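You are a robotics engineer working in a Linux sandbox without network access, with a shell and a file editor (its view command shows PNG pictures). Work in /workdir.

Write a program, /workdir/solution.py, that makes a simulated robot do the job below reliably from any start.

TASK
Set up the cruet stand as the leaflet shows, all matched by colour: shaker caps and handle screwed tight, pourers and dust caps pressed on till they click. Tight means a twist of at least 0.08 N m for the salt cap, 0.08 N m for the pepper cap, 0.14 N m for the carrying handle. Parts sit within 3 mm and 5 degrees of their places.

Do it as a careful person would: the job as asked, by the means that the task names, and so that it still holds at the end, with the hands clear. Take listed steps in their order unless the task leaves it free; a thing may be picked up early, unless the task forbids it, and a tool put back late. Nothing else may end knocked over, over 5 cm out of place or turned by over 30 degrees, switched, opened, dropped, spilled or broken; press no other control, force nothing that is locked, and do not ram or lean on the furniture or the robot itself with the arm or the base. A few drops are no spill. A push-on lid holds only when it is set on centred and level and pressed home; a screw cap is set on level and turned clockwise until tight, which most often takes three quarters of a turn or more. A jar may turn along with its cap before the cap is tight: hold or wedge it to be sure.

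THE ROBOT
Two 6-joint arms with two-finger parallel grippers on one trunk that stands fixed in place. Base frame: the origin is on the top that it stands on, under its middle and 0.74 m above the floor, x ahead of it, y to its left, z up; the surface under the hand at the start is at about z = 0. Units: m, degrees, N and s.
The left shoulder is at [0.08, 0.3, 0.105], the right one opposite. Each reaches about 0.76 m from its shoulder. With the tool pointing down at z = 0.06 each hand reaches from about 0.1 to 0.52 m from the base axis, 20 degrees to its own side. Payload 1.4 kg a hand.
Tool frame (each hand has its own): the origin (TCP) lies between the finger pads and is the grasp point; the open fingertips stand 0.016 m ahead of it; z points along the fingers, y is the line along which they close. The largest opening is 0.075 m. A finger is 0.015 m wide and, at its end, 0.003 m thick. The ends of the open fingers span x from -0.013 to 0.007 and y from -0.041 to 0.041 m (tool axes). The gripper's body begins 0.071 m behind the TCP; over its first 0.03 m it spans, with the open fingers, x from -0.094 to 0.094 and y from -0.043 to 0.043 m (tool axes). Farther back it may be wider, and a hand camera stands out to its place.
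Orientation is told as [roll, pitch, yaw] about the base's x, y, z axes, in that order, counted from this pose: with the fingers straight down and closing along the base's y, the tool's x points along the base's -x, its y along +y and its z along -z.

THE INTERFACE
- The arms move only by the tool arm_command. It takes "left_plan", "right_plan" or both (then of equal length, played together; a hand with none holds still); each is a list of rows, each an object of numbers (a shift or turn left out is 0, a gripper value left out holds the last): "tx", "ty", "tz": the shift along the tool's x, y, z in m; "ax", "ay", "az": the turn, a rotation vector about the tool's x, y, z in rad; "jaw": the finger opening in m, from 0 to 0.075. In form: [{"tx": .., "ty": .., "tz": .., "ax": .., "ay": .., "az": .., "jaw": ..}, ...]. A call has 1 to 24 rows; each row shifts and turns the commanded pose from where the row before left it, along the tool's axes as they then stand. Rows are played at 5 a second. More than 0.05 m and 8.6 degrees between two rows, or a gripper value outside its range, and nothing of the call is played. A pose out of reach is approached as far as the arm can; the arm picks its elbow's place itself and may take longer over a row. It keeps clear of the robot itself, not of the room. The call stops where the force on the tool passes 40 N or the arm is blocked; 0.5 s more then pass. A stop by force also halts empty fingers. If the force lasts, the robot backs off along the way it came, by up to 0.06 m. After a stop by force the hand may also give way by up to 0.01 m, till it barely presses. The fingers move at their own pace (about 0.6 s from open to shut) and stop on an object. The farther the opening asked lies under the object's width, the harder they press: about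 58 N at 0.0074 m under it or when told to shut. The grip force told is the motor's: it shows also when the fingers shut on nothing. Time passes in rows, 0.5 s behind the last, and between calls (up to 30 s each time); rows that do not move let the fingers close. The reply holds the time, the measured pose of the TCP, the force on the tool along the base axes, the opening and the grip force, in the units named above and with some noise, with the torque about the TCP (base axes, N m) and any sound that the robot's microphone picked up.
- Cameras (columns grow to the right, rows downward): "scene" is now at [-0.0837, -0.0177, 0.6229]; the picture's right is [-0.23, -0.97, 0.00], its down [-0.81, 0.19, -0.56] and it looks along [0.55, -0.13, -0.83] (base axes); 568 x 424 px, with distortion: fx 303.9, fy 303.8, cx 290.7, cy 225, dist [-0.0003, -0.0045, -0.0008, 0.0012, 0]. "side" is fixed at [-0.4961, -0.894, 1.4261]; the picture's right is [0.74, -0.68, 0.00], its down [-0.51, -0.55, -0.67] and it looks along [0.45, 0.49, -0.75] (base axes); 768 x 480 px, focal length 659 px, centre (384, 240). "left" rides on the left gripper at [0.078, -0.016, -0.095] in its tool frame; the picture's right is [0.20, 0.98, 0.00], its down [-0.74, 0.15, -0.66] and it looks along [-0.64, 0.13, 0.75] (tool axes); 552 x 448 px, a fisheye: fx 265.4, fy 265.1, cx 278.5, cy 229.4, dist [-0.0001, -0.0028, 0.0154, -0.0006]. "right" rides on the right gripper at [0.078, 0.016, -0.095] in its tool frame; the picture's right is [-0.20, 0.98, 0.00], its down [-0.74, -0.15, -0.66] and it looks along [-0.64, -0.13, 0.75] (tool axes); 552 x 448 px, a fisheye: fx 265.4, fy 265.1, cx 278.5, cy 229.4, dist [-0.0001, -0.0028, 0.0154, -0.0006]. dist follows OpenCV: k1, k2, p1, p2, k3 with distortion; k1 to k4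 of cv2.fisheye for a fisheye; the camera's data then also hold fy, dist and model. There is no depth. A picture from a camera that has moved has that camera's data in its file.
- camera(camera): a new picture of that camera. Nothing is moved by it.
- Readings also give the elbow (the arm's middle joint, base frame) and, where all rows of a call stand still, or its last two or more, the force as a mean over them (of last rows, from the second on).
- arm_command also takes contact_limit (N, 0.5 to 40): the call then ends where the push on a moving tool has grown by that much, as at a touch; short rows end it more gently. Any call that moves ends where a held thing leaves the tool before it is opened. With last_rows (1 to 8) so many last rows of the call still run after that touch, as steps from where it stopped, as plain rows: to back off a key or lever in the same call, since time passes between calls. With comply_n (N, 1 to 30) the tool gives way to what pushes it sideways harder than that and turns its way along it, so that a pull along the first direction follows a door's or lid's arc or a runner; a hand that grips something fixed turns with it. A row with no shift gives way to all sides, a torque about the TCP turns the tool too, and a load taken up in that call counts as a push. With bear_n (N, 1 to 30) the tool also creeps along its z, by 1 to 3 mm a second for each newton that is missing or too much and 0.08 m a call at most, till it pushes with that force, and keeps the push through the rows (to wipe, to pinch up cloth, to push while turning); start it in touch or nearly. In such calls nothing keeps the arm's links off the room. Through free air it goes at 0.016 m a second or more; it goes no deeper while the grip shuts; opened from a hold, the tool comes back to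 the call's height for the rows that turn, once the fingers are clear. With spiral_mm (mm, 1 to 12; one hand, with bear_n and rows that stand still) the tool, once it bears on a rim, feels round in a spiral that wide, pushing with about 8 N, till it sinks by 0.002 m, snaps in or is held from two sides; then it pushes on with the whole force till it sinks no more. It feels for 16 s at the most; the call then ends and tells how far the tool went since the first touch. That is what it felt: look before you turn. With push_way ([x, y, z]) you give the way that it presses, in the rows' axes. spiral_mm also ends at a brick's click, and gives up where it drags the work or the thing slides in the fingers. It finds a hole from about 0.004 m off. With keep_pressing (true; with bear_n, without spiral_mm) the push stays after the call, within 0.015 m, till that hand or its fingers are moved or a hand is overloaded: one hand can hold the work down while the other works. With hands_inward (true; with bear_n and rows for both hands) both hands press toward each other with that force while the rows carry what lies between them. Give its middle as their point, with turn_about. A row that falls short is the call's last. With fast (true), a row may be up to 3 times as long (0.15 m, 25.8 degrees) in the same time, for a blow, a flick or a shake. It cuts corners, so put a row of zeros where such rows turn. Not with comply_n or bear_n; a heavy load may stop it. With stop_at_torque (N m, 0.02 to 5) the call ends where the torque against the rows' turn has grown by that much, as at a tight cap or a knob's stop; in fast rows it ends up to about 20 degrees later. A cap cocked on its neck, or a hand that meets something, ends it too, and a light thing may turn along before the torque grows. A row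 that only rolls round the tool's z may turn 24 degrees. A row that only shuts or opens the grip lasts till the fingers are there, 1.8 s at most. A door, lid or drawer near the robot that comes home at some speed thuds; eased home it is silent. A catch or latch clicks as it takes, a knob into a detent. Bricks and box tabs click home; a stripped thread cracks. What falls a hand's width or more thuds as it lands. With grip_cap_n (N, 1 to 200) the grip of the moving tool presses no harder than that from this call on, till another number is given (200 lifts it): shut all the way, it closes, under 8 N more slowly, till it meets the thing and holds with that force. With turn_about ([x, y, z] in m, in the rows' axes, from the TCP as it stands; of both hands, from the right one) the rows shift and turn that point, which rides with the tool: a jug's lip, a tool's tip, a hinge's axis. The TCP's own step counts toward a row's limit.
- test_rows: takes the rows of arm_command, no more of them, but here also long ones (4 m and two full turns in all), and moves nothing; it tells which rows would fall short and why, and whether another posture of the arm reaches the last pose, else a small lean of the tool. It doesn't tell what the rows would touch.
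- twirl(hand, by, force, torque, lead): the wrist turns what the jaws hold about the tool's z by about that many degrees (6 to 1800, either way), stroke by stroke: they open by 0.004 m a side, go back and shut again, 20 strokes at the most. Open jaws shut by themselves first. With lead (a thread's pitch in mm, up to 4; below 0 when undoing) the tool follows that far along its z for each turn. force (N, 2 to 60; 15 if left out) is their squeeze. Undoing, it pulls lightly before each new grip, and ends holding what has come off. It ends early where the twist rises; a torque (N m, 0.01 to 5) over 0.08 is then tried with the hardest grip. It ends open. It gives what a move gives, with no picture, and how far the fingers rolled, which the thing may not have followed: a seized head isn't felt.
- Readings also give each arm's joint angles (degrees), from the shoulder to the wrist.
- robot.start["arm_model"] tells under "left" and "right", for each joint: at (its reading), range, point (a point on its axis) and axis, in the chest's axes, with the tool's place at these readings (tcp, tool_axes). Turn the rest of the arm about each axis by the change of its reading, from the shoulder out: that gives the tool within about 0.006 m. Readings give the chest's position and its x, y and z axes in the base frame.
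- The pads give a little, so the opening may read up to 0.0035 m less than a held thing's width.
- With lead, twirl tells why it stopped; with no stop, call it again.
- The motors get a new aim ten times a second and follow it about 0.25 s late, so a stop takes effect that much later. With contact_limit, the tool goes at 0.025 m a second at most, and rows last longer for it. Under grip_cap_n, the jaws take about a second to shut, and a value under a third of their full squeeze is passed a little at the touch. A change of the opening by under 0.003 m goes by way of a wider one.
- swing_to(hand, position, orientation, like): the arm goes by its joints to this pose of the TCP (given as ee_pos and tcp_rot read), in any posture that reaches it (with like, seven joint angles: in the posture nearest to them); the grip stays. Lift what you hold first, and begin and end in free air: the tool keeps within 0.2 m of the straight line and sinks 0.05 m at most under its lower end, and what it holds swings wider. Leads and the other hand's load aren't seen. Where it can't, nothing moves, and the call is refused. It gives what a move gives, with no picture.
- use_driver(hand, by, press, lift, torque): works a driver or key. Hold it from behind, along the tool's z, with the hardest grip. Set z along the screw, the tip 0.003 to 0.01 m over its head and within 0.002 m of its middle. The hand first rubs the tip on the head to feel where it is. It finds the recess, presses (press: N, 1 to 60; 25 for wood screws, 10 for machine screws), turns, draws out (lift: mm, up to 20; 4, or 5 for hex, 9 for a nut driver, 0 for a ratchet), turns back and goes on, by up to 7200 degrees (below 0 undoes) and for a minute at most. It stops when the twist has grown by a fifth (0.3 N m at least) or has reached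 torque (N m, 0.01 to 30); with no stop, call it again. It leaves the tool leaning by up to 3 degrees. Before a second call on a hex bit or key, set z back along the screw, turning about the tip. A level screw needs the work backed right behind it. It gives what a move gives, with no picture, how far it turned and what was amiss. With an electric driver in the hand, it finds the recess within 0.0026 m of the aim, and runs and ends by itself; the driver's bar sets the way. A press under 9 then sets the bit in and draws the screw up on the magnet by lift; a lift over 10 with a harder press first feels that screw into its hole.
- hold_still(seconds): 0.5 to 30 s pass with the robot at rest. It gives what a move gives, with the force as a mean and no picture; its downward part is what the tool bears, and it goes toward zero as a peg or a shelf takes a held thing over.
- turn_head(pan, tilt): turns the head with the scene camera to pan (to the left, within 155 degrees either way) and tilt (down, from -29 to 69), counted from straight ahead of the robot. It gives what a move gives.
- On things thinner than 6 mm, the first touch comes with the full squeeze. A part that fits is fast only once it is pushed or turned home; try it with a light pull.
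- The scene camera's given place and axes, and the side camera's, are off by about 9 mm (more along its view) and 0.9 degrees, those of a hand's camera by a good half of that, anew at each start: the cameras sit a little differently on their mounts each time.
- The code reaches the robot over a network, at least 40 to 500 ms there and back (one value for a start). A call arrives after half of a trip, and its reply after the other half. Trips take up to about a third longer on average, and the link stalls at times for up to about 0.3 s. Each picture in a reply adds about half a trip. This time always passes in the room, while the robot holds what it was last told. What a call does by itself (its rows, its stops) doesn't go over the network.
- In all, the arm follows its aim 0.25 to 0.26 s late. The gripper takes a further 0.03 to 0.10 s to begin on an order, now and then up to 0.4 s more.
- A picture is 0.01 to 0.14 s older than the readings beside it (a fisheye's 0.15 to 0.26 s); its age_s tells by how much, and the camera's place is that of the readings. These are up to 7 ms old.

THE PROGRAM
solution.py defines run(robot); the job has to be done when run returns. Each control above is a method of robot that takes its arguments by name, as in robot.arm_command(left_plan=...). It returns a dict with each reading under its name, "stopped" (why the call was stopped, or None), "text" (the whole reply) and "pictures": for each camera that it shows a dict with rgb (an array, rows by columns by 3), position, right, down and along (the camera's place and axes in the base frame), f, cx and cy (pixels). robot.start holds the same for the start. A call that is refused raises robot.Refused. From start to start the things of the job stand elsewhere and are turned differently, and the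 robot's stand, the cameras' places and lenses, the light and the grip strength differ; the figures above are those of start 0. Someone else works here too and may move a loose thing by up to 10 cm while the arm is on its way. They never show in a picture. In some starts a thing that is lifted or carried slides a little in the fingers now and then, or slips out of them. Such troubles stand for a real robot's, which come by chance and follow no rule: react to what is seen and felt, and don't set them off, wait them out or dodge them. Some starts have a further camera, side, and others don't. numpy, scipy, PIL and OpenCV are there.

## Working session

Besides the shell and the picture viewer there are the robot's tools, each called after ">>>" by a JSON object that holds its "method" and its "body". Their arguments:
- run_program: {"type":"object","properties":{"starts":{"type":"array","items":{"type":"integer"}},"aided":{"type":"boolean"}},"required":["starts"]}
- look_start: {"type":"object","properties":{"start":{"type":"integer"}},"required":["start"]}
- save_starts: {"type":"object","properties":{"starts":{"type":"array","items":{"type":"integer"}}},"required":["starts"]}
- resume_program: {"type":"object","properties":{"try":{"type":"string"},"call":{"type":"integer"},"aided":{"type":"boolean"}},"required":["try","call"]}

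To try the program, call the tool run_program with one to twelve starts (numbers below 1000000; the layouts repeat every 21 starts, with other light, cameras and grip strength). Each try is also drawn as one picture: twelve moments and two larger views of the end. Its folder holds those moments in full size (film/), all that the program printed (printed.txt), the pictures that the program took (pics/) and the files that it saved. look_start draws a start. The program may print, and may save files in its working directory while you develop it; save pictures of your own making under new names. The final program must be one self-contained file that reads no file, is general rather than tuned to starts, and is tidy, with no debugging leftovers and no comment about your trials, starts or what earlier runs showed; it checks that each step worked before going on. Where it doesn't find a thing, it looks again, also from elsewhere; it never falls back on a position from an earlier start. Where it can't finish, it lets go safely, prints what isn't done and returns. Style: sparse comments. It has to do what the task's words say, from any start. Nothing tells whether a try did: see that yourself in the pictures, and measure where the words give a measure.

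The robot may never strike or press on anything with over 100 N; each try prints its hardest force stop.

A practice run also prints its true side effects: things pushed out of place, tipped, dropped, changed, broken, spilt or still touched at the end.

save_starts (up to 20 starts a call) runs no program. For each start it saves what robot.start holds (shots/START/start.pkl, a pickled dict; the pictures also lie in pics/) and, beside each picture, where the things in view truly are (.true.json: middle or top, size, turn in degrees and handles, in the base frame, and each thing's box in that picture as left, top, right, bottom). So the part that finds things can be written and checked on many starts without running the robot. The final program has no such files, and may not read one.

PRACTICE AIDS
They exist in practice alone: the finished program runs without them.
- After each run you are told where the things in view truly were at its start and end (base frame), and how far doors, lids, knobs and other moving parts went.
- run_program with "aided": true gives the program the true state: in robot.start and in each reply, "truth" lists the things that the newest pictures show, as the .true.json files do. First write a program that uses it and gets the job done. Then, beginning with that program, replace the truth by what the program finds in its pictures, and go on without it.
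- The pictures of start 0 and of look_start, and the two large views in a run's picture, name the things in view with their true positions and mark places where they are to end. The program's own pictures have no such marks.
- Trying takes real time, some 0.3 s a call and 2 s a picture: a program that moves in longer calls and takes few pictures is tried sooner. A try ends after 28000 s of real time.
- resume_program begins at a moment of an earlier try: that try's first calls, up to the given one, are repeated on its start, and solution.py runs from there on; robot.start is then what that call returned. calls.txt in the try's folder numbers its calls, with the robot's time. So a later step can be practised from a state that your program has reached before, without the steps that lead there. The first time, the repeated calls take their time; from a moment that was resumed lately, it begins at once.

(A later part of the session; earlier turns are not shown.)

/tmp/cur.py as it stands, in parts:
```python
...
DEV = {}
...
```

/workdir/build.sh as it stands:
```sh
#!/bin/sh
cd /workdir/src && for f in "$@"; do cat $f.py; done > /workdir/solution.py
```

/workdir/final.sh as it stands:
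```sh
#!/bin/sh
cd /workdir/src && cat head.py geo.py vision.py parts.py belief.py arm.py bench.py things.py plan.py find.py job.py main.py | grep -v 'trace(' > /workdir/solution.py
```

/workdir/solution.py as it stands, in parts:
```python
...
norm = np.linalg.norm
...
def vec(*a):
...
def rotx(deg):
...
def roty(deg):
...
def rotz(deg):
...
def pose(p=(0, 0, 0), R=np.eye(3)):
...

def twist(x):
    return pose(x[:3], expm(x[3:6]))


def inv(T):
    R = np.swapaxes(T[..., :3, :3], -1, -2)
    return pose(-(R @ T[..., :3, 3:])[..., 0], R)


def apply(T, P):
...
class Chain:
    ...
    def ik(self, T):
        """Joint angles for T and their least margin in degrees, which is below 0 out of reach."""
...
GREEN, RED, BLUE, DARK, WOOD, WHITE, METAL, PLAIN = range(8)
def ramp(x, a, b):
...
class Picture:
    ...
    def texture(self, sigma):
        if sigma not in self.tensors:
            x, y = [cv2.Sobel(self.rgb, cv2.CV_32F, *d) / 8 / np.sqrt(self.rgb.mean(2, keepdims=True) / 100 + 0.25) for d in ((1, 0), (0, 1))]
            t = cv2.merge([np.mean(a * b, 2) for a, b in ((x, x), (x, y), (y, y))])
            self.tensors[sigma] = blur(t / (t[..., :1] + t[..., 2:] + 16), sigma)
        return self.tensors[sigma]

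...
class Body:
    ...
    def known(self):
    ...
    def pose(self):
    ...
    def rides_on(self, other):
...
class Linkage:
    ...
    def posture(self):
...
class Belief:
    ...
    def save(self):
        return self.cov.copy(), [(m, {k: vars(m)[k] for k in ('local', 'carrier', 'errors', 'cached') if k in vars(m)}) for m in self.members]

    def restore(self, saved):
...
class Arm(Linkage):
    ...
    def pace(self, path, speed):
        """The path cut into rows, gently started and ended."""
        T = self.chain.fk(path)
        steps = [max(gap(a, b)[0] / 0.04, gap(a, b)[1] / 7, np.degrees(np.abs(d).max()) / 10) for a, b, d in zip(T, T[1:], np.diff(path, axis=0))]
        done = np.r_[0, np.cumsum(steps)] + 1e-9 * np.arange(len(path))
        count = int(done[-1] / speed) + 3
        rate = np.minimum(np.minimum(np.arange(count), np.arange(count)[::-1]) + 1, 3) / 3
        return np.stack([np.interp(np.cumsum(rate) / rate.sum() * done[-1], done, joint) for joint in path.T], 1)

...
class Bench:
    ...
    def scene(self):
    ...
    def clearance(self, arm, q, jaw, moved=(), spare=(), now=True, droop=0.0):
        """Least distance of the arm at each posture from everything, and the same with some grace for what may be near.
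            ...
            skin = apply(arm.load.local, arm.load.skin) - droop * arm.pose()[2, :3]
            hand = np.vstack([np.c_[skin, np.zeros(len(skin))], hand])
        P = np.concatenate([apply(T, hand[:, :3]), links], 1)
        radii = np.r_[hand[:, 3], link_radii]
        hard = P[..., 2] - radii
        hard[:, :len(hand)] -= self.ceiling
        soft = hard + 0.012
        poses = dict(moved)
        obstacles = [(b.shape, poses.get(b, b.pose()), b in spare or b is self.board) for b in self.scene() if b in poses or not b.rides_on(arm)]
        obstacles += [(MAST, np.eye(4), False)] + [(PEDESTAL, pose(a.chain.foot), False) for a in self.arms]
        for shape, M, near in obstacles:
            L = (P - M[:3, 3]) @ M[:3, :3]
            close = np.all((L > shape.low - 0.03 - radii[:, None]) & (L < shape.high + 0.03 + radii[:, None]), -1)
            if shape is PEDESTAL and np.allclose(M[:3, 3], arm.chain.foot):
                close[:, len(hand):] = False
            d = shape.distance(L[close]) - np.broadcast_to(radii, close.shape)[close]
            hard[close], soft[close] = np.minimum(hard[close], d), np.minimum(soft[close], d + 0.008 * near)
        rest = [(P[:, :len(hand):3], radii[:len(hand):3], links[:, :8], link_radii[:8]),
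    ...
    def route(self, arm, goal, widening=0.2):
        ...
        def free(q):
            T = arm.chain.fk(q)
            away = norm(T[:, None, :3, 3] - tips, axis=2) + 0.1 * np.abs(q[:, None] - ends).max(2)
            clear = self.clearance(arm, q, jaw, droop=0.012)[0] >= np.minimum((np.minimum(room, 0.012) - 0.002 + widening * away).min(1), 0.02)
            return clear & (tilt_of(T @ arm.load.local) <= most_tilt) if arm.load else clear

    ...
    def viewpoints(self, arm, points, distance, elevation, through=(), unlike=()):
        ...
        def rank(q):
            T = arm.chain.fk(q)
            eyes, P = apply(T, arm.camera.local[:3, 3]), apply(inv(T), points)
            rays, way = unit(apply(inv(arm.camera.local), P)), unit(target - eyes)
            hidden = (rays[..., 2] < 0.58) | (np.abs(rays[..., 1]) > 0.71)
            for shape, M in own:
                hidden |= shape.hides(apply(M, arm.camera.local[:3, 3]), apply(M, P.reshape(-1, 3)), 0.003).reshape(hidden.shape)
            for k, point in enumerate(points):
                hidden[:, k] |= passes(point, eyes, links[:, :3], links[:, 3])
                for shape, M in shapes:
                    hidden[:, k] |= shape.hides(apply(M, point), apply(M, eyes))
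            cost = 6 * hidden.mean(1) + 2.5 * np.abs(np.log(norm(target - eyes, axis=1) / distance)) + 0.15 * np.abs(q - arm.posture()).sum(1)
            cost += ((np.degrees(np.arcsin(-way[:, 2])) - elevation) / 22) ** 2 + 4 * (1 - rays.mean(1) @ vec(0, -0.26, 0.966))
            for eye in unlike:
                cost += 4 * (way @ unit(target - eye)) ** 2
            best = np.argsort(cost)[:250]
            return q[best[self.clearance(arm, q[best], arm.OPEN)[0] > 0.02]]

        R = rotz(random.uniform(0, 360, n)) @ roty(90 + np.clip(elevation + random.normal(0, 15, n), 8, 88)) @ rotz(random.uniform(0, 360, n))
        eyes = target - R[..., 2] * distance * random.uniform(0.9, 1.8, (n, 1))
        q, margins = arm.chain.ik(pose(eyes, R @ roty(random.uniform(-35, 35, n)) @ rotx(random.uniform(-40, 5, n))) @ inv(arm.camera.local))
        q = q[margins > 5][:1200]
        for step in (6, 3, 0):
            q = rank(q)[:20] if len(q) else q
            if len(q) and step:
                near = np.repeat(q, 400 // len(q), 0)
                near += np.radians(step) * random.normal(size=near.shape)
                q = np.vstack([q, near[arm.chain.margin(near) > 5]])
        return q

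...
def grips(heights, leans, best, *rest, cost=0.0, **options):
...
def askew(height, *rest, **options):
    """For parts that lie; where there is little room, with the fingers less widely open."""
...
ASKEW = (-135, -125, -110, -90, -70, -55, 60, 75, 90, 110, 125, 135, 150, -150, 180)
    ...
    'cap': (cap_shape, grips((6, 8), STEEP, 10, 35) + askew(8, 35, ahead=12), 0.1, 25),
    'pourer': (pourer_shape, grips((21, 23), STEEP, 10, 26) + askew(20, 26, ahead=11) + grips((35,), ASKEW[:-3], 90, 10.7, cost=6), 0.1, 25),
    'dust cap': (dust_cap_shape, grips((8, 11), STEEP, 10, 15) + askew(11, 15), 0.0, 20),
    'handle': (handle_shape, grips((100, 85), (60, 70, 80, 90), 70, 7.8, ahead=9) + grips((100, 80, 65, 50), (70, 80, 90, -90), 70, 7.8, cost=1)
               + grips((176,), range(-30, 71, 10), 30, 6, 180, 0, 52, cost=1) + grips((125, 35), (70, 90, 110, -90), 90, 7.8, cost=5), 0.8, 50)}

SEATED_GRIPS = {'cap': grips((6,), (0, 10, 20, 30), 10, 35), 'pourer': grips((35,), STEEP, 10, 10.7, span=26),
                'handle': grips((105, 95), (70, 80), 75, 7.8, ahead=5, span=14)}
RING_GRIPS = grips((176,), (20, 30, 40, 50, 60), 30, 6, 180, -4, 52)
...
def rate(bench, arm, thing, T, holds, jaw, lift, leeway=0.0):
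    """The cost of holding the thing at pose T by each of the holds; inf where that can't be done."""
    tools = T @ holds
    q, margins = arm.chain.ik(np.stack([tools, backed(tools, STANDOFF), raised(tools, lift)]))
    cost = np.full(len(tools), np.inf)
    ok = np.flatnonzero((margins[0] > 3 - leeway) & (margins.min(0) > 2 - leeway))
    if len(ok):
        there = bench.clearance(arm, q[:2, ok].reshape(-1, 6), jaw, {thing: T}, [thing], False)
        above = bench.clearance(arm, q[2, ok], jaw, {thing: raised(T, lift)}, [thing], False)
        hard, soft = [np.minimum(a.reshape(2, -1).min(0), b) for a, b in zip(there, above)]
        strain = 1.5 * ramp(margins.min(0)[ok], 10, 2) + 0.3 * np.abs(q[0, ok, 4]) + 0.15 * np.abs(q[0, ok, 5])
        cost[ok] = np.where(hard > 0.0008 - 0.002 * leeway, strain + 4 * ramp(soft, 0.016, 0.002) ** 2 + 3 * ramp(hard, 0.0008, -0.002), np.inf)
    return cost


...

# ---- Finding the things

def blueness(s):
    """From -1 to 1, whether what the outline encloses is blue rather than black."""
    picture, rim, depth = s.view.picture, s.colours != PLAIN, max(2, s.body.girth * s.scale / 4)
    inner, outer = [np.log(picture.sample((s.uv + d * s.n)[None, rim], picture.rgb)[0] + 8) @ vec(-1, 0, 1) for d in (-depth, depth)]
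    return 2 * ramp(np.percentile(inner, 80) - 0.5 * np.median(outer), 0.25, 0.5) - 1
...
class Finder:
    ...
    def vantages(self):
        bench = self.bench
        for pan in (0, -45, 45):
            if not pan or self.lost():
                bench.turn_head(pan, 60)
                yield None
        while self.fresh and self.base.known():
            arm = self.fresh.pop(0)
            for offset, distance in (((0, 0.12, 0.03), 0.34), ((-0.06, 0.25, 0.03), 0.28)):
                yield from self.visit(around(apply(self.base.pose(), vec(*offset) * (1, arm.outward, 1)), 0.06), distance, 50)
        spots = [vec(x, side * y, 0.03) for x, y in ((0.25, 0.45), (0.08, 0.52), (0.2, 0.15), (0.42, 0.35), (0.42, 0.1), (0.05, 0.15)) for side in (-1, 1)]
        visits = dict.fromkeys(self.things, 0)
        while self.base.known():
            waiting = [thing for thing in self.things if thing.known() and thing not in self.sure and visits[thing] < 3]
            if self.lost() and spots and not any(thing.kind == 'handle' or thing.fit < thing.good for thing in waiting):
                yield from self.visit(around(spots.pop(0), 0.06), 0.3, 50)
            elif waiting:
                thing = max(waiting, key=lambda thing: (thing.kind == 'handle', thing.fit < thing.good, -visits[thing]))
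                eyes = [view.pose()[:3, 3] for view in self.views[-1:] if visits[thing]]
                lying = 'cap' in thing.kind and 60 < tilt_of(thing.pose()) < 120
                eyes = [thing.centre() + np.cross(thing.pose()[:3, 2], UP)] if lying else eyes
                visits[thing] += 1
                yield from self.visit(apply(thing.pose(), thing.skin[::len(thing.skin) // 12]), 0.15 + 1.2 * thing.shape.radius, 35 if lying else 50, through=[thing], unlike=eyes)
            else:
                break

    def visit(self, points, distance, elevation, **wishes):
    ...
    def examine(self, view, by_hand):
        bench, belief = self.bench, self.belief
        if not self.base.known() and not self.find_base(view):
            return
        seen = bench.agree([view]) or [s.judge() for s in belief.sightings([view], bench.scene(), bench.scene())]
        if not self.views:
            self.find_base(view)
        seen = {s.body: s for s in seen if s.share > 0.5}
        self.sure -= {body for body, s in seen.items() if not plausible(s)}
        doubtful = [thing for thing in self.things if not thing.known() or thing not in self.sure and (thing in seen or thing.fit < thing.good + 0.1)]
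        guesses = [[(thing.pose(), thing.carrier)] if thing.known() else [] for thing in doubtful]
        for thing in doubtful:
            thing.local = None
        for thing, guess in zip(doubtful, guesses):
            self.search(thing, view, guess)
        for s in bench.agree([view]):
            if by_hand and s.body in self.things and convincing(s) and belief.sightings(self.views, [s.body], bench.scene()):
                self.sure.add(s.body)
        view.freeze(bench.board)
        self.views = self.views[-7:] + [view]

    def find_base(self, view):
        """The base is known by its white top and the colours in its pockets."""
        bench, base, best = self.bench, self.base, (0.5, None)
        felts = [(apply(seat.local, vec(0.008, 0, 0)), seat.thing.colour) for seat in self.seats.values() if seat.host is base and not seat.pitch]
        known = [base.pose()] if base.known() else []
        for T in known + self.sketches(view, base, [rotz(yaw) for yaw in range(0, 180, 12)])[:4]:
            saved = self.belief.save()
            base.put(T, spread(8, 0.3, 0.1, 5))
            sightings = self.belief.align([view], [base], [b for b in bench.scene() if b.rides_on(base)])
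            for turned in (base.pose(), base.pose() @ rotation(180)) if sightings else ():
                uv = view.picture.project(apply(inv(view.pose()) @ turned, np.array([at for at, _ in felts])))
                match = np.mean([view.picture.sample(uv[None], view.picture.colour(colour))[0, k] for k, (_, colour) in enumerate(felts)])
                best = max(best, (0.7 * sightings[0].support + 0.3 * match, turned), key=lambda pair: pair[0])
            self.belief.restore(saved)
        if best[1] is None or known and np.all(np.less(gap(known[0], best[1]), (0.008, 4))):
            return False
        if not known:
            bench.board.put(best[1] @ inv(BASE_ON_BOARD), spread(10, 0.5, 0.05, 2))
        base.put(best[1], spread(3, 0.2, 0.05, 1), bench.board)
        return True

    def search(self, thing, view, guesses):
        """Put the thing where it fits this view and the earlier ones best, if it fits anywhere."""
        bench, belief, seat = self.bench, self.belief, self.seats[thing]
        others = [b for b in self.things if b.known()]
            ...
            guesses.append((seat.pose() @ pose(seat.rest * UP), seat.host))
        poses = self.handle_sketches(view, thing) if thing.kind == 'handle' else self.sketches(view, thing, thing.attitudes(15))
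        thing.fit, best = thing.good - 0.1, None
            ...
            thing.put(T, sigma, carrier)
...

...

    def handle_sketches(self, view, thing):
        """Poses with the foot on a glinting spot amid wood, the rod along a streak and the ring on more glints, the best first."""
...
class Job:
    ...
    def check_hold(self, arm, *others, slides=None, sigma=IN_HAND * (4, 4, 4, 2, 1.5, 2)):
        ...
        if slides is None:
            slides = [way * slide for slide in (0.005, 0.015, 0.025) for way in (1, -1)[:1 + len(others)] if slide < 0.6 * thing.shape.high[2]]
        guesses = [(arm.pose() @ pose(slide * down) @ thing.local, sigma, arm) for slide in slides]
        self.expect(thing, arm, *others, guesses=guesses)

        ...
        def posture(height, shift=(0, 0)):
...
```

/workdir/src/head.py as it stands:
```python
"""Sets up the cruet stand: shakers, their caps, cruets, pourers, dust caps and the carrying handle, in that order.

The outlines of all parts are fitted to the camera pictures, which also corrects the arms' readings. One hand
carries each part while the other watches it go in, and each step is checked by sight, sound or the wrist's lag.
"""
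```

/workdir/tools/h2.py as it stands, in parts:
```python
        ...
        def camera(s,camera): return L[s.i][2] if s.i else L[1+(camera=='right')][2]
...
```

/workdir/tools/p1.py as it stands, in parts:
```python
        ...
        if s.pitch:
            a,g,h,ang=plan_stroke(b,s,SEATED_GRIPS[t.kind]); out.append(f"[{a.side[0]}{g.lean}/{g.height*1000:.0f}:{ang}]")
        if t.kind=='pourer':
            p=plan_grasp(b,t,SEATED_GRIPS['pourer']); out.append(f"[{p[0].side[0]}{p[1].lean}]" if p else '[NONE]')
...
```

```bash
cd /workdir/tools; ./e <<'E'
cut('geo',"def twist(x):","def inv(T):","")
sub('find',"self.handle_sketches(view, thing)","self.handle_sketches(view)")
sub('find',"def handle_sketches(self, view, thing):","def handle_sketches(self, view):")
sub('vision',"""            x, y = [cv2.Sobel(self.rgb, cv2.CV_32F, *d) / 8 / np.sqrt(self.rgb.mean(2, keepdims=True) / 100 + 0.25) for d in ((1, 0), (0, 1))]
""","""            noise = 8 * np.sqrt(self.rgb.mean(2, keepdims=True) / 100 + 0.25)
            x, y = [cv2.Sobel(self.rgb, cv2.CV_32F, *d) / noise for d in ((1, 0), (0, 1))]
""")
sub('belief',"""        return self.cov.copy(), [(m, {k: vars(m)[k] for k in ('local', 'carrier', 'errors', 'cached') if k in vars(m)}) for m in self.members]
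""","""        fields = ('local', 'carrier', 'errors', 'cached')
        return self.cov.copy(), [(m, {k: vars(m)[k] for k in fields if k in vars(m)}) for m in self.members]
""")
sub('arm',"""np.degrees(np.abs(d).max()) / 10) for a, b, d in zip(T, T[1:], np.diff(path, axis=0))]""","""np.degrees(np.abs(d).max()) / 10)
                 for a, b, d in zip(T, T[1:], np.diff(path, axis=0))]""")
sub('bench',"""b in spare or b is self.board) for b in self.scene() if b in poses or not b.rides_on(arm)]""","""b in spare or b is self.board)
                     for b in self.scene() if b in poses or not b.rides_on(arm)]""")
sub('bench',"""            clear = self.clearance(arm, q, jaw, droop=0.012)[0] >= np.minimum((np.minimum(room, 0.012) - 0.002 + widening * away).min(1), 0.02)
""","""            needed = np.minimum((np.minimum(room, 0.012) - 0.002 + widening * away).min(1), 0.02)
            clear = self.clearance(arm, q, jaw, droop=0.012)[0] >= needed
""")
sub('bench',"""            cost = 6 * hidden.mean(1) + 2.5 * np.abs(np.log(norm(target - eyes, axis=1) / distance)) + 0.15 * np.abs(q - arm.posture()).sum(1)
""","""            cost = 6 * hidden.mean(1) + 2.5 * np.abs(np.log(norm(target - eyes, axis=1) / distance))
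            cost += 0.15 * np.abs(q - arm.posture()).sum(1)
""")
sub('bench',"""        R = rotz(random.uniform(0, 360, n)) @ roty(90 + np.clip(elevation + random.normal(0, 15, n), 8, 88)) @ rotz(random.uniform(0, 360, n))
        eyes = target - R[..., 2] * distance * random.uniform(0.9, 1.8, (n, 1))
        q, margins = arm.chain.ik(pose(eyes, R @ roty(random.uniform(-35, 35, n)) @ rotx(random.uniform(-40, 5, n))) @ inv(arm.camera.local))
""","""        R = rotz(random.uniform(0, 360, n)) @ roty(90 + np.clip(elevation + random.normal(0, 15, n), 8, 88))
        eyes = target - R[..., 2] * distance * random.uniform(0.9, 1.8, (n, 1))
        R = R @ rotz(random.uniform(0, 360, n)) @ roty(random.uniform(-35, 35, n)) @ rotx(random.uniform(-40, 5, n))
        q, margins = arm.chain.ik(pose(eyes, R) @ inv(arm.camera.local))
""")
sub('things',"""askew(20, 26, ahead=11) + grips((35,), ASKEW[:-3], 90, 10.7, cost=6), 0.1, 25),""","""askew(20, 26, ahead=11)
               + grips((35,), ASKEW[:-3], 90, 10.7, cost=6), 0.1, 25),""")
cut('things',"    'handle': (handle_shape,","\nSEATED_GRIPS","""    'handle': (handle_shape, grips((100, 85), (60, 70, 80, 90), 70, 7.8, ahead=9)
               + grips((100, 80, 65, 50), (70, 80, 90, -90), 70, 7.8, cost=1)
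               + grips((176,), range(-30, 71, 10), 30, 6, 180, 0, 52, cost=1)
               + grips((125, 35), (70, 90, 110, -90), 90, 7.8, cost=5), 0.8, 50)}
""")
sub('plan',"""        cost[ok] = np.where(hard > 0.0008 - 0.002 * leeway, strain + 4 * ramp(soft, 0.016, 0.002) ** 2 + 3 * ramp(hard, 0.0008, -0.002), np.inf)
""","""        squeeze = 4 * ramp(soft, 0.016, 0.002) ** 2 + 3 * ramp(hard, 0.0008, -0.002)
        cost[ok] = np.where(hard > 0.0008 - 0.002 * leeway, strain + squeeze, np.inf)
""".replace('squeeze','crowding'))
sub('find',"""        spots = [vec(x, side * y, 0.03) for x, y in ((0.25, 0.45), (0.08, 0.52), (0.2, 0.15), (0.42, 0.35), (0.42, 0.1), (0.05, 0.15)) for side in (-1, 1)]
""","""        spots = [vec(x, side * y, 0.03) for x, y in SEARCH_SPOTS for side in (-1, 1)]
""")
sub('find',"""# ---- Finding the things

""","""# ---- Finding the things

SEARCH_SPOTS = ((0.25, 0.45), (0.08, 0.52), (0.2, 0.15), (0.42, 0.35), (0.42, 0.1), (0.05, 0.15))


""")
sub('find',"""                yield from self.visit(apply(thing.pose(), thing.skin[::len(thing.skin) // 12]), 0.15 + 1.2 * thing.shape.radius, 35 if lying else 50, through=[thing], unlike=eyes)
""","""                points = apply(thing.pose(), thing.skin[::len(thing.skin) // 12])
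                yield from self.visit(points, 0.15 + 1.2 * thing.shape.radius, 35 if lying else 50, through=[thing], unlike=eyes)
""")
sub('find',"""        doubtful = [thing for thing in self.things if not thing.known() or thing""","""        doubtful = [thing for thing in self.things
                    if not thing.known() or thing""")
sub('find',"""seat.thing.colour) for seat in self.seats.values() if seat.host is base and not seat.pitch]""","""seat.thing.colour)
                 for seat in self.seats.values() if seat.host is base and not seat.pitch]""")
sub('job',"""            slides = [way * slide for slide in (0.005, 0.015, 0.025) for way in (1, -1)[:1 + len(others)] if slide < 0.6 * thing.shape.high[2]]
""","""            ways = (1, -1) if others else (1,)
            slides = [way * slide for slide in (0.005, 0.015, 0.025) for way in ways if slide < 0.6 * thing.shape.high[2]]
""")
E
cd /workdir; ./final.sh; python3 tools/lint.py; grep -n "twist(" src/*.py tools/*.py | head -5; ./build.sh geo vision parts belief arm bench things plan find job dev main; python3 -m py_compile solution.py && echo ok; cp -r src old/src_022; cd tools; timeout 500 python3 p1.py 0 2 2>&1 | tail -30 | cut -c1-200
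```

```text
once: []
globals once: []
attrs never read: set()
undefined: set()
tools/b3.py:26:            E=inv(d[2])@ch.fk(q+dq)@M0@twist(x[6:12]); e=np.r_[E[:3,3],logm(E[:3,:3])]
tools/c3.py:42:        J[:,b:b+6]=np.stack([np.sum((pic.project(apply(inv(twist(e*1e-5)),Pc))-uv)*n,1)/1e-5 for e in np.eye(6)],1)
tools/c3.py:51:    for k,key in enumerate(keys): blocks[key][1]=blocks[key][1]@twist(x[len(g)+6*k:][:6])
tools/drift.py:8:    for row in k.get(side+'_plan',[]): aim=aim@twist(vec(*[row.get(a,0) for a in('tx','ty','tz','ax','ay','az')]))
tools/f8.py:21:                N=M@twist(np.r_[x[:3],x[3:],0]); return N,pic.project(apply(N,sh.outline(inv(N)[:3,3],rad/25)[0]))
ok
0 l10/34 r20/34 l10/8 [l20/6:150] r10/8 [r10/6:190] l20/55 r20/55 l30/21 [l30] r30/21 [r30] l40/11 r30/11 r80/100 [r80/105:90] 2.4s
2 l10/34 r20/34 l10/8 [l10/6:180] r10/6 [r10/6:190] l20/55 r10/55 l30/21 [r30] r20/23 [r20] l30/11 r30/11 (r-90>[ 0.18 -0.1 ] t92 14s) r80/100 [r80/105:90] 17.2s
```

```bash
cd /workdir; ./final.sh; python3 -m py_compile solution.py && grep -c "trace\|DEV\|pickle\|open(" solution.py; cp solution.py old/final_022.py
```

```text
4
```

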